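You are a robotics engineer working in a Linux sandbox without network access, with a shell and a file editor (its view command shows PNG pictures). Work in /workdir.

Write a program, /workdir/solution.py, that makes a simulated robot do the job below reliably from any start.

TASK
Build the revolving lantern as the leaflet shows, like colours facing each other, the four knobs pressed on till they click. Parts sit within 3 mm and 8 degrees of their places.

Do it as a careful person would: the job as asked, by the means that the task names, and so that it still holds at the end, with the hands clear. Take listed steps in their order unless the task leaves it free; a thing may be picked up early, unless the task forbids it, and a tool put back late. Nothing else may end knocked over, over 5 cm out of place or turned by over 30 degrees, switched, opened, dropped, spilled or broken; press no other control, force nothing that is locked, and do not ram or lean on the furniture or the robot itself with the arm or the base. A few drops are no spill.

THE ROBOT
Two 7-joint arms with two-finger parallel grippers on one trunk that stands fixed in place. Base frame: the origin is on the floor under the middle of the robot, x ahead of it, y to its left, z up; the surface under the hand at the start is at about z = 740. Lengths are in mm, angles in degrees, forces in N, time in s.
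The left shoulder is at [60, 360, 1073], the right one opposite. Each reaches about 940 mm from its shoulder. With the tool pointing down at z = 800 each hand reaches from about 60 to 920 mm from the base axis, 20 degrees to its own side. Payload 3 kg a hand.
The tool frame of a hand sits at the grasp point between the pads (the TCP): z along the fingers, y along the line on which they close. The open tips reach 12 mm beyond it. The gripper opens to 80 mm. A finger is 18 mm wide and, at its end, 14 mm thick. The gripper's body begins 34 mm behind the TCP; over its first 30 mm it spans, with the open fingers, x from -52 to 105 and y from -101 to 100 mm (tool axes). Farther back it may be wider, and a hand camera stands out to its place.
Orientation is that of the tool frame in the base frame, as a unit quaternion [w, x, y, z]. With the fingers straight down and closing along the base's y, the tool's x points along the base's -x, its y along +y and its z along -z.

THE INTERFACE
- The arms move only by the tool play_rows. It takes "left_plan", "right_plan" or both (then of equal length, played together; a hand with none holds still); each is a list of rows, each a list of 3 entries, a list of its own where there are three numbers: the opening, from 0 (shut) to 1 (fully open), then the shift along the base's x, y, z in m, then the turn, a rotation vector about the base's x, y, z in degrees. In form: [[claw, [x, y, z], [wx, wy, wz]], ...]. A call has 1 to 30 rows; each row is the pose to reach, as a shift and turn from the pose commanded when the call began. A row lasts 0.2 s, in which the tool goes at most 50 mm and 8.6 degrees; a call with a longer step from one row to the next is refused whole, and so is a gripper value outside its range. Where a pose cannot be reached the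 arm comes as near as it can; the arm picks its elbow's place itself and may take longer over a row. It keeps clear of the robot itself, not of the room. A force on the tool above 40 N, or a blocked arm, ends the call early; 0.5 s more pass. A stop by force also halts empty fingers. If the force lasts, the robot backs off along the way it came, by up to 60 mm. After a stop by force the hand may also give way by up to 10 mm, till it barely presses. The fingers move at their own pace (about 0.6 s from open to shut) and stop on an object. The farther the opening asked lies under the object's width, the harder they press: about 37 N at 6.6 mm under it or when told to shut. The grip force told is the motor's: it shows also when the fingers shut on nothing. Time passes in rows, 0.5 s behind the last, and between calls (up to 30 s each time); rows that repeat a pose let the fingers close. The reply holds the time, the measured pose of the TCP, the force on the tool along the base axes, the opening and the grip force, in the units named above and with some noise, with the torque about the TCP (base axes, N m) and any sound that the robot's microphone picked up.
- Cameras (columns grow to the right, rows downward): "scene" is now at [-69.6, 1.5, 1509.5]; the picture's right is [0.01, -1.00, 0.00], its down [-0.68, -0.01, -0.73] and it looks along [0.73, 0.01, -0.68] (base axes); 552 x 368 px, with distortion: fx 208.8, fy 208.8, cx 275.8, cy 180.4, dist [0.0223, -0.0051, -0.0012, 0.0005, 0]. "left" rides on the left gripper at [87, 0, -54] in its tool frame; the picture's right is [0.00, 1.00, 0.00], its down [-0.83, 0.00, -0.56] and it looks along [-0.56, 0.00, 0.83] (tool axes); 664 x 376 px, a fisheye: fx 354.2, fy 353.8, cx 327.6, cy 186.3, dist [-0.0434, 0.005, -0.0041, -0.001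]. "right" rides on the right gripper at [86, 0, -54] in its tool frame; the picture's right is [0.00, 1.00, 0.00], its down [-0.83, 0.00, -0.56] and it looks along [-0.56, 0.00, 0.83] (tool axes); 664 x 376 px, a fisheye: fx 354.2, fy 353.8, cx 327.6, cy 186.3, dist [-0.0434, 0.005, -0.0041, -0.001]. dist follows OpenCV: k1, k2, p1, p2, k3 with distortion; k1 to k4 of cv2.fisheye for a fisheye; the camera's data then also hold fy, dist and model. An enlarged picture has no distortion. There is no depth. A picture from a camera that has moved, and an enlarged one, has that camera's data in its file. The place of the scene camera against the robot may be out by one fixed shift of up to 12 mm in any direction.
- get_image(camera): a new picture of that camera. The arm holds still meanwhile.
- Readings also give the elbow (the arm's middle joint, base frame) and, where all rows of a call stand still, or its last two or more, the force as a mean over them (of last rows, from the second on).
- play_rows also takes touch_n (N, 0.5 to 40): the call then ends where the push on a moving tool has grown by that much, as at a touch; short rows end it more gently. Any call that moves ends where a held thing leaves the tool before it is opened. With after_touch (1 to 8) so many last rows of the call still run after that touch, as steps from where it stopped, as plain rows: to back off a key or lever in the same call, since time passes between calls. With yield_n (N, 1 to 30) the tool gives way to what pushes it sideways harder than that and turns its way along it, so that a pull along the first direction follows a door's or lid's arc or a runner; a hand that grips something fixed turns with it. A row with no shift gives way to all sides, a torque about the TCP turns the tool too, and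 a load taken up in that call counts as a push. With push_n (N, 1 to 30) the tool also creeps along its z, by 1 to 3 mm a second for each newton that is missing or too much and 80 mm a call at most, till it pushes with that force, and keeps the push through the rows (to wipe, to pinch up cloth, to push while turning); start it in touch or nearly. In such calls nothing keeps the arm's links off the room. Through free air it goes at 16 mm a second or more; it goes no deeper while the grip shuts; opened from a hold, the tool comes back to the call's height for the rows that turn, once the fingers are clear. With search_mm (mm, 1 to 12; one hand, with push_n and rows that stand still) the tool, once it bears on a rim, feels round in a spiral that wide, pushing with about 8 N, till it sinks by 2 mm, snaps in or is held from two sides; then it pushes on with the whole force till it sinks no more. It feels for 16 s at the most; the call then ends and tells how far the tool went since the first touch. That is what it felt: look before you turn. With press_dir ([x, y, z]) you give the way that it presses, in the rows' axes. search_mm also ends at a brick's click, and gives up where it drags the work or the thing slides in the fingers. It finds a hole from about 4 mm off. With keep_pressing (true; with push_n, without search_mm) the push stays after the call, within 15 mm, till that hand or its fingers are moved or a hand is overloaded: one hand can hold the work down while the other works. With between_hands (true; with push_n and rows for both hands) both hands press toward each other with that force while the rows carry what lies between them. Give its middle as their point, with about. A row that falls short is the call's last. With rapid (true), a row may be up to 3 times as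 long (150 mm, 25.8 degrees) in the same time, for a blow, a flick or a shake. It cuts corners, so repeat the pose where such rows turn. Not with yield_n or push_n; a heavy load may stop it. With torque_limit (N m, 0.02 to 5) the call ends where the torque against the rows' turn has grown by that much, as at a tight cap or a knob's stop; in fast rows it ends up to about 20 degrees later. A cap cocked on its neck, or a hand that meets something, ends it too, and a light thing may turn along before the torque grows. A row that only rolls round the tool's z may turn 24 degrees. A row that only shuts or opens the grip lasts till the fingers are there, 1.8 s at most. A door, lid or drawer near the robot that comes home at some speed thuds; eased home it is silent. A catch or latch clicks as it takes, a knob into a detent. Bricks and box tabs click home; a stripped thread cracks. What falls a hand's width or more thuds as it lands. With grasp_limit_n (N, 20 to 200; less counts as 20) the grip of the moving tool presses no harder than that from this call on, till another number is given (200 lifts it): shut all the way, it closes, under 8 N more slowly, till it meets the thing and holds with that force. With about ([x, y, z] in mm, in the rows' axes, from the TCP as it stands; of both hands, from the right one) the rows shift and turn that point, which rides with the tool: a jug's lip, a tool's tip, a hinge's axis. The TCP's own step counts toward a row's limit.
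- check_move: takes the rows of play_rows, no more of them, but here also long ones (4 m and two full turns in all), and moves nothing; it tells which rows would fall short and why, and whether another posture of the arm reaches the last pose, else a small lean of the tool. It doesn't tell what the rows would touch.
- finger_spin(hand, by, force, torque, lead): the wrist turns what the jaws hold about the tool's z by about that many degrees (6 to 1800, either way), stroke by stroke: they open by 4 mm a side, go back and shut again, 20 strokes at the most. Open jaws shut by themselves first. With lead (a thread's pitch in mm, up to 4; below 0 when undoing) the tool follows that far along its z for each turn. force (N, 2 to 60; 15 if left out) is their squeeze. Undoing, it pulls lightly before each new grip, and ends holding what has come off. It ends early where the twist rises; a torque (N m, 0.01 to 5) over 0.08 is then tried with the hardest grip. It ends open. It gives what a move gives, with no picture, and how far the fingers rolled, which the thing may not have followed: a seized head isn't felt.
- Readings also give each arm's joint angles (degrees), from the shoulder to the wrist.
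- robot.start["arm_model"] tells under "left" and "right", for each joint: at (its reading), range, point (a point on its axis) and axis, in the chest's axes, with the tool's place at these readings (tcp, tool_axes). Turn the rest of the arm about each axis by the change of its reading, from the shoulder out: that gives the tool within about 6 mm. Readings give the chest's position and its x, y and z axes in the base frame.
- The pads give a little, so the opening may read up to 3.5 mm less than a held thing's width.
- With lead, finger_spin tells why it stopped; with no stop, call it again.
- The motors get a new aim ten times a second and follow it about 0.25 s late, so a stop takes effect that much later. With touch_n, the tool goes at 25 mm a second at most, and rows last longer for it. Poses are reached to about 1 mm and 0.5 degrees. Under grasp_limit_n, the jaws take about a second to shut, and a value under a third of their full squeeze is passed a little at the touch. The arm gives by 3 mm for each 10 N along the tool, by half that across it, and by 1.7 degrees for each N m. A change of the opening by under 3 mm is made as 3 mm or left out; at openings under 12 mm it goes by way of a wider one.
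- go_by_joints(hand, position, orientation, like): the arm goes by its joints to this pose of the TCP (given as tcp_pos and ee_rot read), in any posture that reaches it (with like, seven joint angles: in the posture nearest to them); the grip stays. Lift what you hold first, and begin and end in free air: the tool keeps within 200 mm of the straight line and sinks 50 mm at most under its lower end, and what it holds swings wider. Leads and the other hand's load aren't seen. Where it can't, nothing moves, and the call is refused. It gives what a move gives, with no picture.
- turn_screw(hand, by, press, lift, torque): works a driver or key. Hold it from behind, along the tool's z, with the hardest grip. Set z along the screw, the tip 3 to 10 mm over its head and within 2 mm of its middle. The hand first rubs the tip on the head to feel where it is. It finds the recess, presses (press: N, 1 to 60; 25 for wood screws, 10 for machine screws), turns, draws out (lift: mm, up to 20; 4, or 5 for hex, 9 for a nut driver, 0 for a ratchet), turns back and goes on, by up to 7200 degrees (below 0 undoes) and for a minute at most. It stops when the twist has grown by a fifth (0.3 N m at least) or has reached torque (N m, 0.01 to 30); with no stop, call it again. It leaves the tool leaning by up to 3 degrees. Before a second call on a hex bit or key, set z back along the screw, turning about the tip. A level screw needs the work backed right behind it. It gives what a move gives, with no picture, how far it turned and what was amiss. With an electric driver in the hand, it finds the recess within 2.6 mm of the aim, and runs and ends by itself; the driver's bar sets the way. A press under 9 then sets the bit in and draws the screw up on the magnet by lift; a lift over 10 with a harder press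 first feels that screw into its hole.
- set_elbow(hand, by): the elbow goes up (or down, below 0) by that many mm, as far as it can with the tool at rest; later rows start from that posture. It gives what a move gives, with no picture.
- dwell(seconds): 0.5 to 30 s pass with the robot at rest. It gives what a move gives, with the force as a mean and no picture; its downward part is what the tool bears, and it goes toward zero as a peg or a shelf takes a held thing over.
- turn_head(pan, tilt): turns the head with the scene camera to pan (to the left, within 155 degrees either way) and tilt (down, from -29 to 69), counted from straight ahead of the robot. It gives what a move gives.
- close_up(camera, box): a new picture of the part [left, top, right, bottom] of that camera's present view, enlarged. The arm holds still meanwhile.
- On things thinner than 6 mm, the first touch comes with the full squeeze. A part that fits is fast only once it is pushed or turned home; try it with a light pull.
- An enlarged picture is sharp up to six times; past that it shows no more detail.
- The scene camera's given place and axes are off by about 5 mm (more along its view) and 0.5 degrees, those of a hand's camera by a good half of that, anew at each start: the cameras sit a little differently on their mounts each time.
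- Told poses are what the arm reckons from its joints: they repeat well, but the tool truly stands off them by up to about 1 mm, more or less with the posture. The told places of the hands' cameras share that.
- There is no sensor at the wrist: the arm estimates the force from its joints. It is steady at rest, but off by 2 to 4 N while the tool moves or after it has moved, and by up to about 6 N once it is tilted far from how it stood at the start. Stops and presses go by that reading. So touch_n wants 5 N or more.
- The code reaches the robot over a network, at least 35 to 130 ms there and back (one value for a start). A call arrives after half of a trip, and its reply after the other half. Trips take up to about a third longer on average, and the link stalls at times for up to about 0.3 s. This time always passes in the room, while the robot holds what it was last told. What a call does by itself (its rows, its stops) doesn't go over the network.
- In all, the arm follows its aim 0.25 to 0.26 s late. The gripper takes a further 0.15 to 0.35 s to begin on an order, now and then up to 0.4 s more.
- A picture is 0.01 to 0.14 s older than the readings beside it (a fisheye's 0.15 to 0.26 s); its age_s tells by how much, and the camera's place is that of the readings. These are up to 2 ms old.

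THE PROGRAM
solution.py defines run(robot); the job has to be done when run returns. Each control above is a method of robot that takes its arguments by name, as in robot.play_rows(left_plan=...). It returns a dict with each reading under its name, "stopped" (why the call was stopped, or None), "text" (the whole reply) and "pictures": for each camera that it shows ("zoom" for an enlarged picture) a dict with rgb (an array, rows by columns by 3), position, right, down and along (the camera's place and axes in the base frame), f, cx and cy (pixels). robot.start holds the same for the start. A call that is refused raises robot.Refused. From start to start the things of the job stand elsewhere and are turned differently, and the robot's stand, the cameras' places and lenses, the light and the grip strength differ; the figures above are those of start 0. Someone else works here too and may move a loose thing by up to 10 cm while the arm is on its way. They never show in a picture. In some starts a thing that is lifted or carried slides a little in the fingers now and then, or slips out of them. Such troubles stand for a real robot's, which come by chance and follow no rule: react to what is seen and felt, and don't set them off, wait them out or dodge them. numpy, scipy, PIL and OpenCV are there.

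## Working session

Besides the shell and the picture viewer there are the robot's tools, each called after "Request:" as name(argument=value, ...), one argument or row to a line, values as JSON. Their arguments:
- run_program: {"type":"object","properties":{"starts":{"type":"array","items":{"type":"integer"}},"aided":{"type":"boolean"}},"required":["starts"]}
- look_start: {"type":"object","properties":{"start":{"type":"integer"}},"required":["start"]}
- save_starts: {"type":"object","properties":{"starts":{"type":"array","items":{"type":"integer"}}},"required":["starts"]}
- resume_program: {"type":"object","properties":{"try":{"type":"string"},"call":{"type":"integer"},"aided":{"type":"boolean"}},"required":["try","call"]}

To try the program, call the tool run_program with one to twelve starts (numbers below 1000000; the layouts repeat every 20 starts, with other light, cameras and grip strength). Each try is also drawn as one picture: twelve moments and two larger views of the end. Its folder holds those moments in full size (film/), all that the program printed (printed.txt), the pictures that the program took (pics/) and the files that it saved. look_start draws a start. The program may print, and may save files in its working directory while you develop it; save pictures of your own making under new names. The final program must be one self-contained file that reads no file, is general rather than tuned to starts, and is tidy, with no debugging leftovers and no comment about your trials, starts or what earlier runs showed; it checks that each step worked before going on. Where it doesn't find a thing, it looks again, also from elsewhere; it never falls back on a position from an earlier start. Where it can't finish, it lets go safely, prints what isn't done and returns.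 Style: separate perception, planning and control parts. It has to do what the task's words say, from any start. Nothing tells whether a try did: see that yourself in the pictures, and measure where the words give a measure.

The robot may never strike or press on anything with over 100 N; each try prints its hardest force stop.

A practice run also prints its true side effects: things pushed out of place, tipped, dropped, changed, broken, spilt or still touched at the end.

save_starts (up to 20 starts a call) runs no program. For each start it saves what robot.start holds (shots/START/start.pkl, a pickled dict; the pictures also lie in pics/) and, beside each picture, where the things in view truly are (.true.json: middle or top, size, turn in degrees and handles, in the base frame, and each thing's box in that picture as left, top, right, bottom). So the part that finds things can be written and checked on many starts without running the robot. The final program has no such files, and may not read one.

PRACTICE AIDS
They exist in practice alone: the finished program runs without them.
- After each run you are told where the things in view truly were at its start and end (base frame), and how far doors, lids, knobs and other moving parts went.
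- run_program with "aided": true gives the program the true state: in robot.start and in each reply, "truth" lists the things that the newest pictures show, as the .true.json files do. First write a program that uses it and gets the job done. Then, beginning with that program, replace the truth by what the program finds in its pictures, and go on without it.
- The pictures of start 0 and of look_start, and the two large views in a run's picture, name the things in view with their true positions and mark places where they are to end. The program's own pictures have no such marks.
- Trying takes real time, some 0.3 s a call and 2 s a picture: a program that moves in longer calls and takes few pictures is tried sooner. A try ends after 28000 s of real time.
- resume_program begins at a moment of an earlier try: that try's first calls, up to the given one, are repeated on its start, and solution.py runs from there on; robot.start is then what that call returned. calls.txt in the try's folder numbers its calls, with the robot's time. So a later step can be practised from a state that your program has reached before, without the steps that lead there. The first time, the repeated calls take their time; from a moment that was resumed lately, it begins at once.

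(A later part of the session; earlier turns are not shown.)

```bash
cd /workdir && cat src/a_geometry.py src/b_parts.py
```

```text
import itertools
from dataclasses import dataclass, field

import cv2
import numpy as np
from scipy import ndimage
from scipy.spatial.transform import Rotation

# =============================================================================
# Geometry: poses are 4 x 4 matrices, lengths in mm, angles in degrees
# =============================================================================

UP = np.array([0.0, 0.0, 1.0])


def turn(vector):
    return Rotation.from_rotvec(vector, degrees=True).as_matrix()


def turn_between(start, end):
    """The rotation vector, in base axes, that takes one pose's axes to the other's."""
    return Rotation.from_matrix(end[:3, :3] @ start[:3, :3].T).as_rotvec(degrees=True)


def pose(position=(0, 0, 0), yaw=0.0, axes=None):
    matrix = np.eye(4)
    matrix[:3, :3] = turn([0, 0, yaw]) if axes is None else axes
    matrix[:3, 3] = position
    return matrix


def inverse(matrix):
    return pose(-matrix[:3, 3] @ matrix[:3, :3], axes=matrix[:3, :3].T)


def moved(matrix, points):
    return np.asarray(points, float) @ matrix[:3, :3].T + matrix[:3, 3]


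def shifted(matrix, shift):
    return pose(matrix[:3, 3] + shift, axes=matrix[:3, :3])


def raised(matrix, height):
    return shifted(matrix, height * UP)


def small_motion(twist):
    return pose(twist[:3], axes=turn(twist[3:]))


def blend(start, end, share):
    return pose(start[:3, 3] + share * (end[:3, 3] - start[:3, 3]),
                axes=turn(share * turn_between(start, end)) @ start[:3, :3])


def yaw_of(matrix):
    return np.degrees(np.arctan2(matrix[1, 0], matrix[0, 0]))


def tilt_of(matrix):
    return np.degrees(np.arccos(np.clip(matrix[2, 2], -1, 1)))


def wrapped(angle, period=360.0):
    return (angle + period / 2) % period - period / 2


def unit(vectors):
    return vectors / np.maximum(np.linalg.norm(vectors, axis=-1, keepdims=True), 1e-9)


def distance(first, second):
    return float(np.linalg.norm(first[:3, 3] - second[:3, 3]))


def tool_axes(yaw, pitch=0.0):
    """Fingers down, closing level; with pitch they lean toward `yaw`, away from the camera's side."""
    return turn([0, 0, yaw]) @ turn([0, -pitch, 0]) @ np.diag([-1.0, 1.0, -1.0])


class Mesh:
    """Triangles with a material each, and the edges between them."""

    def __init__(self, *pieces):
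        self.pieces = [rings.reshape(-1, 3) for rings, _ in pieces]
        corners, triangles, materials = [], [], []
        for rings, material in pieces:
            count, sides = rings.shape[:2]
            index = sum(map(len, corners)) + np.arange(count * sides).reshape(count, sides)
            after = np.roll(index, -1, axis=1)
            faces = np.concatenate([np.stack([index[:-1], after[:-1], after[1:]], -1),
                                    np.stack([index[:-1], after[1:], index[1:]], -1)]).reshape(-1, 3)
            corners.append(rings.reshape(-1, 3))
            triangles.append(faces)
            materials += [material] * len(faces)
        self.corners = np.concatenate(corners)
        triangles = np.concatenate(triangles)
        a, b, c = self.corners[triangles].transpose(1, 0, 2)
        normals = np.cross(b - a, c - a)
        real = np.linalg.norm(normals, axis=1) > 1e-6
        self.triangles, self.normals = triangles[real], unit(normals[real])
        self.materials = np.array(materials)[real]
        self.edges, self.edge_faces = self._edges()
        self.centre = (self.corners.min(0) + self.corners.max(0)) / 2
        self.radius = np.linalg.norm(self.corners - self.centre, axis=1).max()

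    def _edges(self):
        faces_of = {}
        for face, triangle in enumerate(self.triangles):
            for i, j in itertools.combinations(sorted(triangle), 2):
                faces_of.setdefault((i, j), []).append(face)
        bent = [(edge, (faces[0], faces[-1])) for edge, faces in faces_of.items()
                if len(faces) == 1 or self.normals[faces[0]] @ self.normals[faces[1]] < 0.9999]
        return np.array([edge for edge, _ in bent]), np.array([faces for _, faces in bent])


def lathe(profile, material, at=(0, 0, 0), sides=24):
    """A turned piece; the (radius, height) profile runs upward along the outer side."""
    angles = np.arange(sides) * 2 * np.pi / sides
    rings = [np.c_[r * np.cos(angles), r * np.sin(angles), np.full(sides, z)] for r, z in profile]
    return np.array(rings) + at, material


def square_lathe(profile, material, at=(0, 0, 0)):
    rings = [[(h, -h, z), (h, h, z), (-h, h, z), (-h, -h, z)] for h, z in profile]
    return np.array(rings, float) + at, material


def block(low, high, material):
    low, high = np.array(low, float), np.array(high, float)
    rings, _ = square_lathe([(0, -1), (1, -1), (1, 1), (0, 1)], material)
    return rings * (high - low) / 2 + (high + low) / 2, material


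# =============================================================================
# The kit: shapes of the parts, and where the leaflet puts them on the base
# =============================================================================

GREEN, RED, WOOD, BRASS, WHITE, STEEL, BLACK, BROWN, YELLOW, DARK = range(10)
MATERIAL_COLOURS = [(0.39, 0.50, 0.43), (0.46, 0.15, 0.14), (0.55, 0.45, 0.26), (0.38, 0.31, 0.10),
                    (0.62, 0.62, 0.60), (0.45, 0.45, 0.45), (0.12, 0.12, 0.12), (0.36, 0.25, 0.15),
                    (0.68, 0.57, 0.18), (0.14, 0.11, 0.09)]

TABLE_Z = 740.0
CORNERS = ((1, 1), (1, -1), (-1, 1), (-1, -1))
BASE_HALF, BASE_FLOOR = 90.0, 22.0
ROD_OFFSET, ROD_TOP = 65.0, 167.0
RING_OFFSET, RING_TOP, BOSS_TOP, SOCKET_TOP = 36.0, 29.0, 36.0, 27.0
POST_LENGTH, PANEL_SIZE, TOP_PLATE, SPINDLE_LENGTH = 124.0, 116.0, 8.5, 93.0
POST_RACK_FLOOR, PANEL_RACK_FLOOR, POST_PITCH, PANEL_PITCH = 12.0, 10.0, 54.0, 48.0


def ring(outer, inner, top, at, bore):
    """A brass ring on the base; its walls mirror the red floor."""
    return [lathe([(outer, BASE_FLOOR), (outer, top)], RED, at), lathe([(outer, top), (inner, top)], BRASS, at),
            lathe([(inner, top), (inner, BASE_FLOOR)], bore, at)]


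def base_mesh():
    slab = [(0, 1.2), (87.6, 1.2), (89.2, 2), (89.9, 3.6), (89.9, 19.4), (89.2, 21.2), (87.4, 22), (0, 22)]
    pieces = [square_lathe(slab, RED)] + ring(11, 7.7, BOSS_TOP, (0, 0, 0), DARK)
    for side in (1, -1):
        pieces += ring(22, 20, RING_TOP, (0, side * RING_OFFSET, 0), RED)
    for i, j in CORNERS:
        at = (i * ROD_OFFSET, j * ROD_OFFSET, 0)
        wall = [(13.6, BASE_FLOOR), (13.6, SOCKET_TOP), (11.6, SOCKET_TOP), (10.8, SOCKET_TOP - 1), (10.8, BASE_FLOOR)]
        rod = [(3, BASE_FLOOR), (3, ROD_TOP - 1.5), (1.7, ROD_TOP), (0, ROD_TOP)]
        pieces += [square_lathe(wall, RED, at), lathe(rod, STEEL, at, 12)]
    return Mesh(*pieces)


def post_mesh():
    ribs = [block((6.1 * i - 3.9, 6.1 * j - 3.9, 0), (6.1 * i + 3.9, 6.1 * j + 3.9, POST_LENGTH), WOOD)
            for i, j in CORNERS]
    bore = lathe([(0, -0.05), (3.45, -0.05), (3.45, POST_LENGTH + 0.05), (0, POST_LENGTH + 0.05)], DARK, sides=12)
    return Mesh(*ribs, block((-5.5, -5.5, 0), (5.5, 5.5, POST_LENGTH), WOOD), bore)


def panel_mesh(colour):
    half = PANEL_SIZE / 2
    return Mesh(block((-half, -1.5, 0), (half, 1.5, PANEL_SIZE), WOOD),
                block((-50, -1.55, half - 50), (50, 1.55, half + 50), colour))


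def top_mesh():
    frame = square_lathe([(52, 0), (77.8, 0), (77.8, TOP_PLATE), (52, TOP_PLATE), (52, 0)], RED)
    legs = [block((-6.8, y - 7.8, TOP_PLATE), (6.8, y + 7.8, 29), RED) for y in (63.6, -63.6)]
    holes = [lathe([(4, TOP_PLATE + 0.05), (0, TOP_PLATE + 0.05)], DARK, (i * ROD_OFFSET, j * ROD_OFFSET, 0), 16)
             for i, j in CORNERS]
    return Mesh(frame, block((-6.8, -71.4, 28.6), (6.8, 71.4, 43.5), RED), *legs, *holes)


def wheel_mesh():
    return Mesh(lathe([(41.2, 0), (43.2, 0), (43.2, 38), (41.2, 38)], WHITE, sides=32),
                lathe([(41.2, 38), (41.2, 0)], DARK, sides=32),
                lathe([(7.1, 34), (7.1, 59), (5, 62), (0, 62)], YELLOW, sides=16))


def finger_mesh(width):
    """The fingers in the tool frame, a little oversize, for telling what they hide."""
    pieces = []
    for side in (1, -1):
        for inner, outer, low, high in ((0, 15.5, -7, 12.5), (7, 27, -36, -6)):
            y = sorted([side * (width / 2 + inner), side * (width / 2 + outer)])
            pieces.append(block((-10, y[0], low), (10, y[1], high), BLACK))
    return Mesh(*pieces)


@dataclass(eq=False)
class Kind:
    """A sort of part. Its frame stands upright with the origin in the middle of its underside."""
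    name: str
    mesh: Mesh
    period: float = 0.0       # the turn about its axis after which it is the same; 0 for a round part
    width: float = 0.0        # across the jaws
    grips: tuple = ()         # places of the TCP in the part's frame, the best first
    pitches: tuple = ()       # leans of the tool, the best first
    grip_yaw: float = 0.0
    squeeze: float = 40.0

    @property
    def height(self):
        return self.mesh.corners[:, 2].max()


BASE = Kind("base", base_mesh(), 180)
LIGHT = Kind("tea light", Mesh(lathe([(0, 0), (18.1, 0), (18.1, 19), (0, 19)], WHITE),
                               lathe([(3, 19), (4.2, 24.3), (1, 33.5), (0, 33.5)], BRASS, sides=12)),
             0, 36, ((0, 0, 22),), (0, 8, 15), squeeze=25)
SPINDLE = Kind("spindle", Mesh(lathe([(0, 0), (7, 0), (7, 29), (0, 29)], BRASS),
                               lathe([(2.2, 29), (2.2, 87), (0.7, 93), (0, 93)], STEEL, sides=12)),
               0, 4.4, ((0, 0, 80), (0, 0, 86)), (0, 8, 15, 20, 25, 30, 35, 40, 45))
WHEEL = Kind("shadow wheel", wheel_mesh(), 0, 14, ((0, 0, 56),), (0, 8, 15, 22), squeeze=25)
POST = Kind("post", post_mesh(), 90, 20, ((0, 0, 110), (0, 0, 116)), (20, 25, 15, 30, 10, 35, 40, 0, 45))
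PANEL_GRIPS = ((0, 0, 106), (-20, 0, 106), (20, 0, 106))
PANEL_PITCHES = (15, 20, 10, 25, 30, 0, 35, 40, 45)
RED_PANEL = Kind("red panel", panel_mesh(RED), 180, 3, PANEL_GRIPS, PANEL_PITCHES)
YELLOW_PANEL = Kind("yellow panel", panel_mesh(YELLOW), 180, 3, PANEL_GRIPS, PANEL_PITCHES)
TOP = Kind("top", top_mesh(), 180, 13.6, ((0, 0, 39),), (0, 10, 20, 30, -10, -20), grip_yaw=90, squeeze=60)
KNOB = Kind("knob", Mesh(lathe([(0, 0), (8.5, 0), (8.5, 17.2), (4, 23), (0, 23)], BRASS)),
            0, 17, ((0, 0, 16.5),), (0, 10, 20, 30), squeeze=60)
POST_RACK = Kind("post rack", Mesh(block((-24, -138, 0), (24, 138, POST_RACK_FLOOR), BROWN),
                                   lathe([(12, 12), (12, 20), (9, 20), (9, 12)], BROWN, (0, -2 * POST_PITCH, 0))))
PANEL_RACK = Kind("panel rack", Mesh(block((-45, -96, 0), (45, 96, PANEL_RACK_FLOOR), BROWN), *[
    block((-45, slot * PANEL_PITCH + y - 2.5, PANEL_RACK_FLOOR), (45, slot * PANEL_PITCH + y + 2.5, 40), BROWN)
    for slot in (-1.5, -0.5, 0.5, 1.5) for y in (5, -5)]))

WHEEL_SEAT = 62.0


def corner_seats(height):
    return [pose((i * ROD_OFFSET, j * ROD_OFFSET, height)) for i, j in CORNERS]


# The leaflet's steps in their order; the base's y runs through its rings.
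LEAFLET = (
    [(LIGHT, pose((0, side * RING_OFFSET, BASE_FLOOR))) for side in (-1, 1)]
    + [(SPINDLE, pose((0, 0, BASE_FLOOR))), (WHEEL, pose((0, 0, WHEEL_SEAT)))]
    + [(POST, seat) for seat in corner_seats(BASE_FLOOR)]
    + [(RED_PANEL, pose((side * ROD_OFFSET, 0, SOCKET_TOP), 90)) for side in (1, -1)]
    + [(YELLOW_PANEL, pose((0, side * ROD_OFFSET, SOCKET_TOP))) for side in (1, -1)]
    + [(TOP, pose((0, 0, BASE_FLOOR + POST_LENGTH)))]
    + [(KNOB, seat) for seat in corner_seats(BASE_FLOOR + POST_LENGTH + TOP_PLATE)])
```

```bash
cd /workdir && cat src/c_vision.py
```

```text
# =============================================================================
# Perception: pictures, and fitting the parts' shapes to the edges in them
# =============================================================================

def tones(rgb):
    """Two hue features and a faint brightness feature of balanced colours."""
    total = rgb.sum(-1) + 0.08
    return np.stack([(rgb[..., 0] - rgb[..., 1]) / total, (rgb[..., 1] - rgb[..., 2]) / total,
                     0.06 * np.log(total)], -1)


MATERIAL_TONES = tones(np.array(MATERIAL_COLOURS))


class View:
    """An enlarged picture with balanced colours; `camera` has the axes right, down and along."""

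    def __init__(self, picture, gains, tool=None):
        self.rgb = np.asarray(picture["rgb"], np.float32)[..., :3] * np.asarray(gains, np.float32) / 255
        self.told = camera_pose(picture)
        self.camera = self.told
        self.focal, self.centre = picture["f"], np.array([picture["cx"], picture["cy"]])
        self.size = np.array(self.rgb.shape[1::-1])
        self.tool = tool

    @property
    def eye(self):
        return self.camera[:3, 3]

    def project(self, points):
        local = moved(inverse(self.camera), points)
        return self.centre + self.focal * local[..., :2] / np.maximum(local[..., 2:], 1.0)

    def depth(self, points):
        return (points - self.eye) @ self.camera[:3, 2]

    def rays(self, pixels):
        flat = (np.asarray(pixels, float) - self.centre) / self.focal
        return np.concatenate([flat, np.ones_like(flat[..., :1])], -1) @ self.camera[:3, :3].T

    def on_level(self, pixels, height):
        rays = self.rays(pixels)
        return self.eye + rays * (height - self.eye[2]) / np.minimum(rays[..., 2:], -1e-3)

    def shows(self, points, margin=0.0):
        pixels = self.project(points)
        return np.all((pixels >= margin) & (pixels <= self.size - 1 - margin), -1) & (self.depth(points) > 10)

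    def colours(self, pixels):
        flat = np.asarray(pixels, np.float32).reshape(len(pixels), -1, 2)
        colours = cv2.remap(self.rgb, flat, None, cv2.INTER_LINEAR, borderMode=cv2.BORDER_REPLICATE)
        return colours.reshape(np.shape(pixels)[:-1] + (3,))


def camera_pose(picture):
    axes = np.array([picture["right"], picture["down"], picture["along"]], float).T
    return pose(picture["position"], axes=Rotation.from_matrix(axes).as_matrix())


class Sight:
    """Casts rays from a view into a list of (mesh, pose)."""

    def __init__(self, view, bodies):
        self.view = view
        corners = np.concatenate([moved(at, mesh.corners)[mesh.triangles] for mesh, at in bodies])
        normals = np.concatenate([mesh.normals @ at[:3, :3].T for mesh, at in bodies])
        materials = np.concatenate([mesh.materials for mesh, _ in bodies])
        owners = np.concatenate([np.full(len(mesh.triangles), k) for k, (mesh, _) in enumerate(bodies)])
        pixels = view.project(corners)
        offsets = np.einsum("ij,ij->i", corners[:, 0] - view.eye, normals)
        keep = ((offsets < 0) & (view.depth(corners).max(1) > 5)
                & np.all((pixels.max(1) >= 0) & (pixels.min(1) <= view.size), -1))
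        spokes = unit(corners[keep] - view.eye)
        self.walls = np.cross(spokes, np.roll(spokes, -1, axis=1)).transpose(1, 2, 0).astype(np.float32)
        self.offsets, self.normals = offsets[keep], normals[keep]
        self.materials, self.owners = materials[keep], owners[keep]

    def cast(self, pixels):
        """Depth, material, normal and body of what each pixel shows; the table where nothing is hit."""
        rays = self.view.rays(pixels)
        count = len(rays)
        depth, material = np.full(count, 1e6), np.full(count, GREEN)
        normal, owner = np.tile(UP, (count, 1)), np.full(count, -1)
        ray, face = np.nonzero(np.all(rays.astype(np.float32) @ self.walls <= 0, axis=0))
        reach = self.offsets[face] / np.minimum(np.einsum("ij,ij->i", rays[ray], self.normals[face]), -1e-9)
        order = np.argsort(-reach)
        ray, face = ray[order], face[order]
        depth[ray], material[ray] = reach[order], self.materials[face]
        normal[ray], owner[ray] = self.normals[face], self.owners[face]
        return depth, material, normal, owner


class Outline:
    """Points on the edges of a mesh that a view should show, each with the change of tone across it."""

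    def __init__(self, view, mesh, at, others=(), count=450):
        self.view = view
        edge, share = self._spread(view, mesh, at, count)
        ends = mesh.corners[mesh.edges[edge]]
        local = ends[:, 0] + share[:, None] * (ends[:, 1] - ends[:, 0])
        points = moved(at, local)
        pixels = view.project(points)
        along = unit(view.project(moved(at, local + 0.1 * unit(ends[:, 1] - ends[:, 0]))) - pixels)
        across = np.c_[-along[:, 1], along[:, 0]]
        sight = Sight(view, [(mesh, at)] + list(others))
        _, near_material, near_normal, near_owner = sight.cast(pixels - 1.2 * across)
        _, far_material, far_normal, far_owner = sight.cast(pixels + 1.2 * across)
        visible = (sight.cast(pixels)[0] > view.depth(points) - 1.0) & ((near_owner == 0) | (far_owner == 0))
        for side in (-7, 7):
            visible &= sight.cast(pixels + side * across)[1] != BLACK
        contrast = MATERIAL_TONES[far_material] - MATERIAL_TONES[near_material]
        coloured = (np.linalg.norm(contrast, axis=1) > 0.07) & (near_material != STEEL) & (far_material != STEEL)
        shaded = (near_material != far_material) | (np.einsum("ij,ij->i", near_normal, far_normal) < 0.7)
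        keep = visible & (coloured | shaded) & view.shows(points, 6)
        self.edge, self.share = edge[keep], share[keep]
        self.local, self.pixels = local[keep], pixels[keep]
        self.along, self.across = along[keep], across[keep]
        self.contrast, self.coloured = contrast[keep], coloured[keep]
        self.points = points[keep]
        self.scale = view.focal / view.depth(self.points)

    @staticmethod
    def _spread(view, mesh, at, count):
        """Evenly spaced places on the silhouette and on the sharp edges that face the camera."""
        ends = mesh.corners[mesh.edges]
        normals = mesh.normals[mesh.edge_faces]
        facing = np.einsum("ikj,ij->ik", normals, moved(inverse(at), view.eye) - ends[:, 0]) > 0
        sharp = np.einsum("ij,ij->i", normals[:, 0], normals[:, 1]) < 0.7
        sharp |= mesh.edge_faces[:, 0] == mesh.edge_faces[:, 1]
        chosen = np.flatnonzero((facing[:, 0] != facing[:, 1]) | (sharp & facing[:, 0]))
        pixels = np.clip(view.project(moved(at, ends[chosen])), -view.size, 2 * view.size)
        lengths = np.linalg.norm(pixels[:, 1] - pixels[:, 0], axis=1) + 1e-6
        marks = np.cumsum(lengths)
        places = np.arange(2.0, marks[-1], max(3.0, marks[-1] / (2 * count)))
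        which = np.searchsorted(marks, places)
        return chosen[which], 1 - (marks[which] - places) / lengths[which]

    def __len__(self):
        return len(self.pixels)

    def scan(self, reach):
        """Measures, out to `reach` mm across every point, how much the picture looks like its edge."""
        half = int(np.clip(reach * self.scale.max(), 4, 160)) + 4
        self.offsets = np.arange(-half, half + 1.0)
        self.reach = np.clip(reach * self.scale, 3, half - 4)
        grid = (self.pixels[:, None, None] + self.offsets[:, None, None] * self.across[:, None, None]
                + np.arange(-2.0, 3)[:, None] * self.along[:, None, None])
        colours = self.view.colours(grid).mean(2)
        change = ndimage.gaussian_filter1d(tones(colours), 1.3, axis=1, order=1) * 4.5
        size = np.linalg.norm(self.contrast, axis=1)[:, None]
        by_hue = np.einsum("ijk,ik->ij", change, unit(self.contrast)) / np.maximum(size, 0.07)
        by_shade = np.linalg.norm(change * [1, 1, 3], axis=2) / 0.1
        self.response = np.where(self.coloured[:, None], by_hue, by_shade).clip(0)
        self.slope = np.linalg.norm(ndimage.gaussian_filter1d(colours, 1.0, axis=1, order=1), axis=2)
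        return self

    def matches(self):
        """Where each edge was found, in pixels, and how far that is to be trusted."""
        rows = np.arange(len(self))
        peak = self.response >= ndimage.maximum_filter1d(self.response, 3, axis=1)
        away = np.abs(self.offsets) / self.reach[:, None]
        merit = np.where(peak & (away <= 1), np.minimum(self.response, 0.8) * (1 - 0.6 * away), 0)
        best = merit.argmax(1).clip(2, len(self.offsets) - 3)
        trust = np.where(merit.max(1) > 0, np.clip((self.response[rows, best] - 0.2) / 0.3, 0, 1), 0)
        best = best - 1 + self.slope[rows[:, None], best[:, None] + [-1, 0, 1]].argmax(1)
        before, here, after = (self.slope[rows, best + step] for step in (-1, 0, 1))
        finer = np.clip(0.5 * (after - before) / np.maximum(2 * here - before - after, 1e-6), -0.7, 0.7)
        found = self.pixels + (self.offsets[best] + finer)[:, None] * self.across
        return found, trust * np.where(self.coloured, 1.0, 0.4)

    def misses(self, at, found):
        return np.einsum("ij,ij->i", found - self.view.project(moved(at, self.local)), self.across)

    def levers(self, frame):
        """How many pixels each edge moves per mm and degree that the mesh moves in `frame`."""
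        view = self.view
        slant = np.einsum("ij,ij->i", self.across, (self.pixels - view.centre) / view.focal)
        push = self.scale[:, None] * np.c_[self.across, -slant] @ view.camera[:3, :3].T
        moment = np.radians(np.cross(self.points - frame[:3, 3], push))
        return np.c_[push @ frame[:3, :3], moment @ frame[:3, :3]]


def firm_weights(outline, misses, trust, tolerance):
    """Least-squares weights that ignore edges found farther off than about `tolerance` mm."""
    limit = np.maximum(tolerance * outline.scale, 1.0)
    noise = np.hypot(0.5, 0.05 * outline.scale)
    return trust / (1 + (misses / limit) ** 2) ** 2 / noise ** 2 * min(1.0, 40 / len(outline))


@dataclass
class Fit:
    at: np.ndarray
    support: float
    spread: np.ndarray


def best_twist(outlines, frame, spread, generator):
    """Searches the motions within `spread` for the one that lays the most edges on strong responses."""
    levers = [outline.levers(frame) for outline in outlines]
    centres, width = np.zeros((1, 6)), spread.copy()
    for _ in range(5):
        twists = np.concatenate([centres, centres[generator.integers(len(centres), size=700)]
                                 + generator.normal(size=(700, 6)) * width])
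        scores = -0.004 * np.sum((twists / spread) ** 2, axis=1)
        for outline, lever in zip(outlines, levers):
            blur = max(0.3 * np.median(np.linalg.norm(lever * width, axis=1)), 0.6)
            weight = np.where(outline.coloured, 1.0, 0.3)
            merit = ndimage.maximum_filter1d(np.minimum(outline.response, 0.7), 2 * int(blur) + 1, axis=1)
            merit = ndimage.gaussian_filter1d(merit, blur / 2, axis=1) * (weight / weight.sum())[:, None]
            columns = np.rint(twists @ lever.T - outline.offsets[0]).astype(int).clip(0, len(outline.offsets) - 1)
            scores += merit[np.arange(len(outline)), columns].sum(1) / len(outlines)
        centres, width = twists[np.argsort(-scores)[:25]], width * 0.5
    return centres[0]


def fit_pose(views, mesh, guess, spread, frame=None, others=lambda view: ()):
    """Fits a mesh to the views. `spread` tells how far it may have moved along and about `frame`'s axes."""
    frame = pose(guess[:3, 3]) if frame is None else frame
    spread = np.maximum(np.array(spread, float), 1e-3)
    leeway = max(spread[:3].max(), np.radians(spread[3:].max()) * mesh.radius)
    twist, information, support = np.zeros(6), np.diag(spread ** -2.0), 0.0
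    generator = np.random.default_rng(0)

    def placed():
        return frame @ small_motion(twist) @ inverse(frame) @ guess

    def scanned(reach):
        outlines = [Outline(view, mesh, placed(), others(view)) for view in views]
        return [outline.scan(reach) for outline in outlines if len(outline) >= 12]

    share = 1.0
    while share == 1.0 or share * leeway > 1.5:
        outlines = scanned(3 * leeway * share)
        if not outlines:
            return Fit(guess, 0.0, spread)
        twist += best_twist(outlines, frame @ small_motion(twist), spread * share, generator)
        share *= 0.3
    for reach in (1.6, 0.9, 0.6):
        outlines = scanned(reach)
        if not outlines:
            return Fit(guess, 0.0, spread)
        matches = [outline.matches() for outline in outlines]
        levers = [outline.levers(frame @ small_motion(twist)) for outline in outlines]
        for _ in range(4):
            information, pull, agreed = np.diag(spread ** -2.0), -twist / spread ** 2, []
            for outline, (found, trust), lever in zip(outlines, matches, levers):
                misses = outline.misses(placed(), found)
                weights = firm_weights(outline, misses, trust, 0.4 * reach)
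                information += lever.T @ (weights[:, None] * lever)
                pull += lever.T @ (weights * misses)
                close = np.abs(misses) < np.maximum(0.5 * outline.scale, 1.3)
                agreed.append((close & (trust > 0.1))[outline.coloured])
            twist += np.linalg.solve(information, pull)
        agreed = np.concatenate(agreed)
        support = agreed.sum() / max(len(agreed), 20)
    return Fit(placed(), float(support), np.sqrt(np.diag(np.linalg.inv(information))))
```

```bash
cd /workdir && cat src/e_planning.py dev/lib0.py dev/e5.py
```

```text
# =============================================================================
# Planning: reach, clearance, grasps and paths
# =============================================================================

class ArmModel:
    """Kinematics of one arm, for many poses at once."""

    STRETCH_LIMIT = 42.0

    def __init__(self, start, side):
        model = start["arm_model"][side]
        chest = pose(start["chest position"], axes=np.array(start["chest axes"], float).T)
        self.zero = np.array(model["at"], float)
        self.limits = np.array(model["range"], float)
        self.limits[3, 0] = self.STRETCH_LIMIT
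        self.points = moved(chest, model["point"])
        self.axes = unit(np.array(model["axis"], float) @ chest[:3, :3].T)
        self.tool = chest @ pose(model["tcp"], axes=np.array(model["tool_axes"], float).T)
        self.shoulder = self.points[0]
        self.sense = np.sign(self.axes[0, 2])

    def forward(self, joints):
        """Tool positions and axes, and each joint's point and axis."""
        axes, shift = np.tile(np.eye(3), (len(joints), 1, 1)), np.zeros((len(joints), 3))
        points, directions = [], []
        for k in range(7):
            points.append(axes @ self.points[k] + shift)
            directions.append(axes @ self.axes[k])
            axes = axes @ turn(np.outer(joints[:, k] - self.zero[k], self.axes[k]))
            shift = points[-1] - axes @ self.points[k]
        return axes @ self.tool[:3, 3] + shift, axes @ self.tool[:3, :3], np.stack(points, 1), np.stack(directions, 1)

    def bearing(self, tool):
        return np.degrees(np.arctan2(tool[1, 3] - self.shoulder[1], tool[0, 3] - self.shoulder[0]))

    def heading(self, tool):
        """The tool's yaw, counted the way round that the last joint can go."""
        middle = self.bearing(tool) - self.sense * self.limits[6].mean()
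        return middle + wrapped(np.degrees(np.arctan2(-tool[0, 1], tool[1, 1])) - middle)

    def solve(self, tools):
        """Elbow-up postures for the tool poses, and the degrees left to the nearest joint limit."""
        tools = np.array(tools)
        bearings = np.array([self.bearing(tool) for tool in tools])
        rolls = bearings - np.array([self.heading(tool) for tool in tools])
        joints = np.tile([0.0, 25, 0, 105, 0, 50, 0], (len(tools), 1))
        joints[:, 0], joints[:, 6] = self.sense * bearings, self.sense * rolls
        low, high = self.limits.T
        for _ in range(30):
            position, axes, points, directions = self.forward(joints)
            twist = Rotation.from_matrix(tools[:, :3, :3] @ axes.transpose(0, 2, 1)).as_rotvec()
            error = np.concatenate([(tools[:, :3, 3] - position) / 300, twist], 1)
            rates = np.concatenate([np.cross(directions, position[:, None] - points) / 300, directions], 2)
            wish = np.maximum(low + 30 - joints, 0) - np.maximum(joints - high + 30, 0)
            wish[:, 2] -= joints[:, 2] * 0.5
            wish = np.radians(wish) * 0.4
            rest = error - np.einsum("bjk,bj->bk", rates, wish)
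            gram = rates.transpose(0, 2, 1) @ rates + 2e-4 * np.eye(6)
            step = np.degrees(wish + (rates @ np.linalg.solve(gram, rest[..., None]))[..., 0])
            joints = joints + step * np.minimum(1, 20 / np.abs(step).max(1, keepdims=True).clip(1e-9))
            joints[:, 3] = np.maximum(joints[:, 3], self.STRETCH_LIMIT - 10)
        spare = np.minimum(joints - low, high - joints).min(1)
        return joints, np.where(np.linalg.norm(error, axis=1) < 0.01, spare, -99.0)

    def forearm(self, joints):
        """Points along the underside of the wrist and forearm."""
        points = self.forward(joints)[2]
        elbow, wrist = points[:, 3], points[:, 5]
        line = wrist[:, None] + np.linspace(0, 0.5, 6)[:, None] * (elbow - wrist)[:, None]
        angles = np.arange(12) * np.pi / 6
        bowl = np.concatenate([np.c_[r * np.cos(angles), r * np.sin(angles), np.full(12, z)]
                               for r, z in ((25, -72), (55, -55), (75, -20))])
        return (line[:, :, None] + bowl).reshape(len(joints), -1, 3)


def box_skin(low, high, step=6.0):
    ticks = [np.linspace(a, b, int((b - a) / step) + 2) for a, b in zip(low, high)]
    grid = np.stack(np.meshgrid(*ticks), -1).reshape(-1, 3)
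    return grid[np.any(np.isclose(grid, low) | np.isclose(grid, high), axis=1)]


def tube_skin(radius, low, high, step=8.0):
    angles = np.linspace(0, 2 * np.pi, int(2 * np.pi * radius / step), endpoint=False)
    return np.array([(radius * np.cos(a), radius * np.sin(a), z) for a in angles for z in np.arange(low, high, step)])


HAND_SKIN = np.concatenate([
    box_skin((-19, -102, -70), (19, 102, -34)), box_skin((-23, -102, -126), (23, 104, -70), 8),
    box_skin((-52, -17, -80), (-19, 17, -42)), box_skin((76, -13, -78), (108, 13, -44)),
    box_skin((19, -6, -96), (80, 6, -70)), box_skin((-27, -92, -152), (27, -40, -110), 8),
    tube_skin(33, -108, -86), tube_skin(46, -240, -104)])


def finger_skin(width):
    finger = box_skin((-9.5, 0, -34), (9.5, 14.5, 12), 4)
    finger[:, 1] += width / 2 + np.interp(-finger[:, 2], (6, 23), (0, 11.5))
    return np.concatenate([finger, finger * (1, -1, 1)])


def mesh_skin(mesh, step=8.0):
    return np.concatenate([box_skin(piece.min(0), piece.max(0) + 1e-3, step) for piece in mesh.pieces])


class Relief:
    """The heights of everything on the table, widened by several margins."""

    CELL, ORIGIN, SHAPE = 1.5, np.array([300.0, -650.0]), (600, 900)
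    MARGINS = (1.5, 3.0, 4.5, 6.0, 9.0, 12.0, 18.0)

    def __init__(self, bodies):
        heights = np.zeros(self.SHAPE, np.float32)
        pieces = [moved(at, piece) for mesh, at in bodies for piece in mesh.pieces]
        for piece in sorted(pieces, key=lambda corners: corners[:, 2].max()):
            cells = np.rint((piece[:, 1::-1] - self.ORIGIN[::-1]) / self.CELL).astype(np.int32)
            cv2.fillConvexPoly(heights, cv2.convexHull(cells), float(piece[:, 2].max()))
        self.layers = {}
        for margin in self.MARGINS:
            size = 2 * int(margin / self.CELL) + 1
            wider = cv2.dilate(heights, cv2.getStructuringElement(cv2.MORPH_ELLIPSE, (size, size)))
            self.layers[margin] = np.maximum(wider + margin / 2, TABLE_Z + 1.0)

    def lift(self, points, margin):
        """How far each set of points has to rise to keep this margin."""
        cells = np.rint((points[..., :2] - self.ORIGIN) / self.CELL).astype(int).clip(0, np.array(self.SHAPE) - 1)
        return (self.layers[margin][cells[..., 0], cells[..., 1]] - points[..., 2]).max(-1)

    def clearance(self, points):
        return max([0.0] + list(itertools.takewhile(lambda margin: self.lift(points, margin) <= 0, self.MARGINS)))


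def likenesses(kind, at):
    """The poses in which a part looks the same as at `at`."""
    return [at @ pose(yaw=angle) for angle in np.arange(0, 360, kind.period or 15)]


def grasp_of(kind, point, pitch):
    return pose(point, axes=tool_axes(kind.grip_yaw, pitch))


@dataclass
class Stance:
    """A tool pose, the part's pose that goes with it, and how comfortable it is (1 at best, below 0 unusable)."""
    tool: np.ndarray
    part: np.ndarray
    ease: float


def best_stance(model, relief, parts, grasp, opening, rise):
    """Among equivalent poses of a part, the one where the hand has most room and reach, also `rise` mm higher."""
    skin = np.concatenate([HAND_SKIN, finger_skin(opening)])
    tools = [part @ grasp for part in parts]
    usable = [k for k, tool in enumerate(tools) if abs(tool[2, 1]) < 0.15 and tool[2, 2] < -0.45]
    best = Stance(tools[0], parts[0], -9.0)
    if not usable:
        return best
    joints, spare = model.solve([raised(tools[k], height) for height in (0, rise) for k in usable])
    for k, joint_spare, forearm in zip(usable, spare.reshape(2, -1).min(0), model.forearm(joints)):
        if joint_spare < 0:
            continue
        room = relief.clearance(np.concatenate([moved(tools[k], skin), forearm]))
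        twist = abs(wrapped(model.heading(tools[k]) - model.bearing(tools[k])))
        ease = min((room - 2) / 7, joint_spare / 18, 1.0) - twist / 2000
        if ease > best.ease:
            best = Stance(tools[k], parts[k], ease)
    return best
import numpy as np, cv2, os, pickle, time
from scipy.spatial.transform import Rotation as Rot
np.set_printoptions(precision=2,suppress=True,linewidth=160)
def rz(a): return Rot.from_euler('z',a,degrees=True).as_matrix()
def ry(a): return Rot.from_euler('y',a,degrees=True).as_matrix()
def rx(a): return Rot.from_euler('x',a,degrees=True).as_matrix()
DOWN=np.diag([-1.,1,-1])
def tool(yaw,pitch=0): return rz(yaw)@ry(-pitch)@DOWN   # pitch>0: fingers point away from the camera's side
def quat2R(q): return Rot.from_quat([q[1],q[2],q[3],q[0]]).as_matrix()
def R2quat(R):
    q=Rot.from_matrix(R).as_quat(); return [float(q[3]),float(q[0]),float(q[1]),float(q[2])]
class Bot:
    def __init__(s,robot):
        s.r=robot; s.last=dict(robot.start); s.open={'left':1.0,'right':1.0}; s.n=0
    def upd(s,r):
        for k,v in r.items(): s.last[k]=v
        return r
    def pose(s,h): return np.array(s.last[h+'_tcp_pos'],float),quat2R(s.last[h+'_ee_rot'])
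    def move(s,h,p,R=None,op=None,step=40,astep=7,hold=2,**kw):
        p0,R0=s.pose(h)
        if R is None: R=R0
        if op is not None: s.open[h]=op
        d=np.array(p,float)-p0; w=Rot.from_matrix(R@R0.T).as_rotvec(degrees=True)
        n=int(max(1,np.ceil(np.linalg.norm(d)/step),np.ceil(np.linalg.norm(w)/astep)))
        if n+hold>30:
            s.move(h,p0+d/2,Rot.from_rotvec(w/2,degrees=True).as_matrix()@R0,step=step,astep=astep,hold=0)
            return s.move(h,p,R,step=step,astep=astep,hold=hold,**kw)
        rows=[[s.open[h],list(d*min(1,k/n)/1000),list(w*min(1,k/n))] for k in range(1,n+1+hold)]
        r=s.upd(s.r.play_rows(**{h+'_plan':rows},**kw))
        p1,R1=s.pose(h)
        print(h,'->',np.array(p),'err',p1-p,Rot.from_matrix(R1@R.T).as_rotvec(degrees=True),'q',r[h+'_joint angles'],'F',r[h+'_force'],r['stopped'],list(r['pictures']))
        return r
    def img(s,cam):
        return s.upd(s.r.get_image(camera=cam))
    def zoom(s,cam,box):
        return s.r.close_up(camera=cam,box=[float(b) for b in box])
    def cam(s,h):
        st=s.r.start; pic=st['pictures'][h]
        p0=np.array(st[h+'_tcp_pos']);R0=quat2R(st[h+'_ee_rot'])
        p,R=s.pose(h)
        C=np.array([pic['right'],pic['down'],pic['along']]).T
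        return p+R@R0.T@(pic['position']-p0),R@R0.T@C,pic
    def px(s,h,P):
        c,C,pic=s.cam(h); v=(np.array(P,float)-c)@C
        th=np.arctan2(np.hypot(v[0],v[1]),v[2]);k=pic['dist']
        td=th*(1+k[0]*th**2+k[1]*th**4+k[2]*th**6+k[3]*th**8)
        u=v[:2]/np.hypot(v[0],v[1])*td
        return np.array([pic['cx']+pic['f']*u[0],pic['cy']+pic['fy']*u[1]]),np.linalg.norm(v)
    def zoom_at(s,h,P,size):
        u,d=s.px(h,P); r=max(size/2/d*354,20)
        box=[max(0,u[0]-r),max(0,u[1]-r),min(664,u[0]+r),min(376,u[1]+r)]
        try: return s.zoom(h,box)
        except s.r.Refused as e: print('refused',e,box)
    def look(s,h,P,R,dist):
        c=np.array([87,0,-54.]);a=np.array([-0.563,0,0.826])
        return s.move(h,np.array(P)-R@(c+a*dist),R)
def run(robot):
    b=Bot(robot)
    for h,y in(('left',540),('right',-520)):
        b.move(h,[430,y,1080],tool(0,0))
    robot.turn_head(pan=4,tilt=42)
    r=robot.get_image(camera='scene');p=r['pictures']['scene']
    C=np.array([p['right'],p['down'],p['along']]).T
    def px(P):
        v=(np.array(P,float)-p['position'])@C; return np.array([p['cx'],p['cy']])+p['f']*v[...,:2]/v[...,2:]
    u=px([[x,y,z] for x,z in((480,740),(1000,900)) for y in(-430,540)])
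    lo,hi=u.min(0),u.max(0)
    for i in range(2):
        w=(hi[0]-lo[0])/2
        robot.close_up(camera='scene',box=[float(v) for v in(lo[0]+i*w-2,lo[1],lo[0]+(i+1)*w+2,hi[1])])
```

```bash
cd /workdir && ls runs runs/007_start2 runs/007_start2/pics && cat runs/007_start2/pics/*zoom.json | head -60; cat dev/rect.py dev/feas.py dev/feas2.py mont.py; cat shots/0/pics/*scene.true.json | head -c 4000
```

```text
runs:
002_start0
003_start0
004_start0
005_start0
006_start1
006_start15
007_start11
007_start17
007_start19
007_start2
007_start5
007_start7

runs/007_start2:
calls.txt
film
film.png
pics
printed.txt
solution.py

runs/007_start2/pics:
000_left.json
000_left.png
000_right.json
000_right.png
000_scene.json
000_scene.png
005_scene.json
005_scene.png
006_zoom.json
006_zoom.png
007_zoom.json
007_zoom.png
{"position": [-69.1, 6.5, 1510.9], "right": [0.0683, -0.9977, 0.0], "down": [-0.6682, -0.0457, -0.7426], "along": [0.7408, 0.0507, -0.6698], "f": 772.7, "cx": 475.3, "cy": 178.9, "age_s": 0.044}{"position": [-69.1, 6.5, 1510.9], "right": [0.0683, -0.9977, 0.0], "down": [-0.6682, -0.0458, -0.7426], "along": [0.7408, 0.0507, -0.6698], "f": 772.7, "cx": 73.8, "cy": 178.9, "age_s": 0.037}import numpy as np, cv2, json
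def load(f):
    d=json.load(open(f.replace('.png','.json'))); d['rgb']=cv2.imread(f)[:,:,::-1].copy()
    for k in('position','right','down','along'): d[k]=np.array(d[k],float)
    return d
def proj(d,P):
    v=(np.asarray(P,float)-d['position'])@np.array([d['right'],d['down'],d['along']]).T
    return np.stack([d['cx']+d['f']*v[...,0]/v[...,2],d['cy']+d['f']*v[...,1]/v[...,2]],-1)
def rect(d,O,U,V,ur,vr,s=2,grid=20):
    u=np.arange(ur[0],ur[1],1/s);v=np.arange(vr[1],vr[0],-1/s)
    P=np.array(O,float)+u[None,:,None]*np.array(U,float)+v[:,None,None]*np.array(V,float)
    q=proj(d,P).astype(np.float32)
    im=cv2.remap(d['rgb'][:,:,::-1],q[...,0],q[...,1],cv2.INTER_LINEAR)
    o=im.copy()
    for a in range(int(np.ceil(ur[0]/grid))*grid,int(ur[1]),grid):
        x=int(round((a-ur[0])*s)); cv2.line(o,(x,0),(x,o.shape[0]),(255,0,255),1); cv2.putText(im,str(a),(x+1,10),0,0.35,(0,255,255),1);cv2.putText(o,str(a),(x+1,10),0,0.35,(0,255,255),1)
    for a in range(int(np.ceil(vr[0]/grid))*grid,int(vr[1]),grid):
        y=int(round((vr[1]-a)*s)); cv2.line(o,(0,y),(o.shape[1],y),(255,0,255),1); cv2.putText(im,str(a),(1,y-1),0,0.35,(0,255,255),1);cv2.putText(o,str(a),(1,y-1),0,0.35,(0,255,255),1)
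    return cv2.addWeighted(im,0.65,o,0.35,0)
def tile(ims,cols,out):
    h=max(i.shape[0] for i in ims);w=max(i.shape[1] for i in ims);rows=(len(ims)+cols-1)//cols
    M=np.zeros((rows*h,cols*w,3),np.uint8)
    for k,i in enumerate(ims): M[k//cols*h:k//cols*h+i.shape[0],k%cols*w:k%cols*w+i.shape[1]]=i
    cv2.imwrite(out,M)
import json,glob,pickle,time
for f in('a_geometry','b_parts','e_planning'): exec(open(f'src/{f}.py').read())
np.set_printoptions(precision=1,suppress=True,linewidth=200)
st=pickle.load(open('shots/0/start.pkl','rb')); M={s:ArmModel(st,s) for s in('left','right')}
def truth(s):
    seen={}
    for f in glob.glob(f'shots/{s}/pics/*.true.json'):
        for t in json.load(open(f))['things']: seen[(t['name'],tuple(t['centre']))]=t
    K={'lantern base':BASE,'lantern post':POST,'lantern panel':RED_PANEL,'tea light':LIGHT,'lantern spindle':SPINDLE,'shadow wheel':WHEEL,'lantern top':TOP,'lantern knob':KNOB}
    return [(K[t['name']],pose(t['centre'][:2]+[t['foot_top_z'][0]],t['yaw']+(0 if 'panel' in t['name'] else 90))) for t in seen.values()]
if __name__=='__main__':
    for kind,side,rise in((SPINDLE,'left',25),(POST,'left',40),(RED_PANEL,'right',45),(TOP,'right',30),(WHEEL,'left',30),(LIGHT,'left',30)):
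        P=sorted(kind.pitches); print(kind.name,P)
        W=[]
        for s in range(20):
            T=truth(s); rows=[]
            for i,(k,at) in enumerate(T):
                if k is kind:
                    R=Relief([(a.mesh,b) for j,(a,b) in enumerate(T) if j!=i])
                    rows.append([max(best_stance(M[side],R,likenesses(k,at),grasp_of(k,g,p),k.width+12,rise).ease for g in k.grips) for p in P])
            W.append(np.min(rows,0).clip(-1))
        W=np.array(W)
        if kind is SPINDLE: print(W)
        else: print(' worst',W.min(0),' share>0.3',(W>.3).mean(0))
exec(open('dev/feas.py').read().split("if __name__")[0])
import sys
def step_ease(B,i,side,pitches,rise):
    kind,seat=LEAFLET[i]
    R=Relief([(BASE.mesh,B)]+[(k.mesh,B@s) for k,s in LEAFLET[:i]])
    return np.array([max(best_stance(M[side],R,likenesses(kind,B@seat),grasp_of(kind,g,p),kind.width+8,rise).ease for g in kind.grips[:(3 if 'panel' in kind.name else 1)]) for p in pitches]).clip(-1)
for x,y,a in eval(sys.argv[1]):
    B=pose((x,y,740),a)
    print((x,y,a),'light',min(step_ease(B,i,'left',(0,8),150).max() for i in(0,1)).round(1),'spin',step_ease(B,2,'left',(15,25,30,35,40),90),'wheel',step_ease(B,3,'left',(0,15),110).max().round(1),
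      'post',np.min([step_ease(B,i,'left',(25,30),150) for i in(4,5,6,7)],0),'panel',np.min([step_ease(B,i,'right',(15,30,35),125) for i in(8,9,10,11)],0),'top',step_ease(B,12,'right',(0,20),35),
      'knob',np.array([max(step_ease(B,i,s,(0,20,30),30).max() for s in('left','right')) for i in(13,14)]),flush=True)
import sys
from PIL import Image, ImageDraw
def mont(files,out,cols=2,scale=1.0):
    ims=[Image.open(f).convert('RGB') for f in files]
    if scale!=1: ims=[i.resize((int(i.width*scale),int(i.height*scale)),Image.LANCZOS) for i in ims]
    w=max(i.width for i in ims);h=max(i.height for i in ims)
    rows=(len(ims)+cols-1)//cols
    M=Image.new('RGB',(w*cols,h*rows))
    for k,i in enumerate(ims):
        M.paste(i,((k%cols)*w,(k//cols)*h))
        ImageDraw.Draw(M).text(((k%cols)*w+3,(k//cols)*h+3),files[k].split('/')[-1],fill=(255,255,0))
    M.save(out)
if __name__=='__main__':
    mont(sys.argv[4:],sys.argv[1],int(sys.argv[2]),float(sys.argv[3]))
{"time_s": 0.0, "things": [{"name": "lantern base", "centre": [743.0, 8.0, 824.0], "size": [180.0, 180.0, 167.0], "yaw": -90.0, "tilt": 0, "foot_top_z": [740.0, 907.0], "box": [258, 149, 294, 194]}, {"name": "lantern post", "centre": [916.0, 427.0, 814.0], "size": [20.0, 20.0, 124.0], "yaw": -112.0, "tilt": 0, "foot_top_z": [752.0, 876.0], "box": [198, 141, 208, 162]}, {"name": "lantern panel", "centre": [869.0, -161.0, 808.0], "size": [116.0, 3.0, 116.0], "yaw": -20.0, "tilt": 2, "foot_top_z": [750.0, 867.0], "box": [303, 143, 310, 172]}, {"name": "lantern post", "centre": [896.0, 377.0, 814.0], "size": [20.0, 20.0, 124.0], "yaw": -112.0, "tilt": 0, "foot_top_z": [752.0, 876.0], "box": [207, 143, 215, 163]}, {"name": "lantern panel", "centre": [852.0, -209.0, 808.0], "size": [116.0, 3.0, 116.0], "yaw": -20.0, "tilt":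 2, "foot_top_z": [750.0, 867.0], "box": [312, 146, 320, 174]}, {"name": "lantern post", "centre": [876.0, 327.0, 814.0], "size": [20.0, 20.0, 124.0], "yaw": -112.0, "tilt": 0, "foot_top_z": [752.0, 876.0], "box": [215, 145, 224, 166]}, {"name": "lantern panel", "centre": [837.0, -251.0, 808.0], "size": [116.0, 3.0, 116.0], "yaw": -20.0, "tilt": 2, "foot_top_z": [750.0, 867.0], "box": [321, 147, 328, 176]}, {"name": "lantern post", "centre": [856.0, 277.0, 814.0], "size": [20.0, 20.0, 124.0], "yaw": -112.0, "tilt": 0, "foot_top_z": [752.0, 876.0], "box": [223, 147, 232, 168]}, {"name": "lantern panel", "centre": [819.0, -300.0, 808.0], "size": [116.0, 3.0, 116.0], "yaw": -20.0, "tilt": 2, "foot_top_z": [750.0, 867.0]}, {"name": "tea light", "centre": [636.0, 271.0, 757.0], "size": [36.0, 36.0, 34.0], "yaw": -93.0, "tilt": 0, "foot_top_z": [740.0, 774.0], "box": [219, 192, 227, 200]}, {"name": "tea light", "centre": [686.0, 369.0, 757.0], "size": [36.0, 36.0, 34.0], "yaw": -106.0, "tilt": 0, "foot_top_z": [740.0, 774.0], "box": [202, 184, 210, 192]}, {"name": "lantern spindle", "centre": [836.0, 227.0, 798.0], "size": [14.0, 14.0, 93.0], "yaw": -112.0, "tilt": 0, "foot_top_z": [752.0, 845.0]}, {"name": "shadow wheel", "centre": [721.0, 254.0, 771.0], "size": [87.0, 85.0, 62.0], "yaw": -94.0, "tilt": 0, "foot_top_z": [740.0, 802.0], "box": [219, 174, 238, 191]}, {"name": "lantern top", "centre": [649.0, -246.0, 762.0], "size": [156.0, 156.0, 44.0], "yaw": -106.0, "tilt": 0, "foot_top_z": [740.0, 784.0], "box": [309, 181, 345, 211]}, {"name": "lantern knob", "centre": [554.0, 84.0, 751.0], "size": [17.0, 17.0, 23.0], "yaw": -127.0, "tilt": 0, "foot_top_z": [740.0, 763.0]}, {"name": "lantern knob", "centre": [624.0, 14.0, 751.0], "size": [17.0, 17.0, 23.0], "yaw": -101.0, "tilt":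 0, "foot_top_z": [740.0, 763.0]}]}
```

View /workdir/start0/pics/000_scene.png

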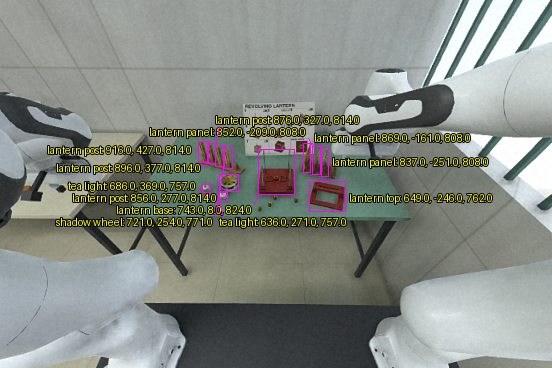

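```bash
cd /workdir && python3 mont.py /tmp/m.png 2 1.0 runs/007_start2/pics/00[67]_zoom.png runs/007_start7/pics/00[67]_zoom.png runs/007_start17/pics/00[67]_zoom.png
```

```text
(no output)
```

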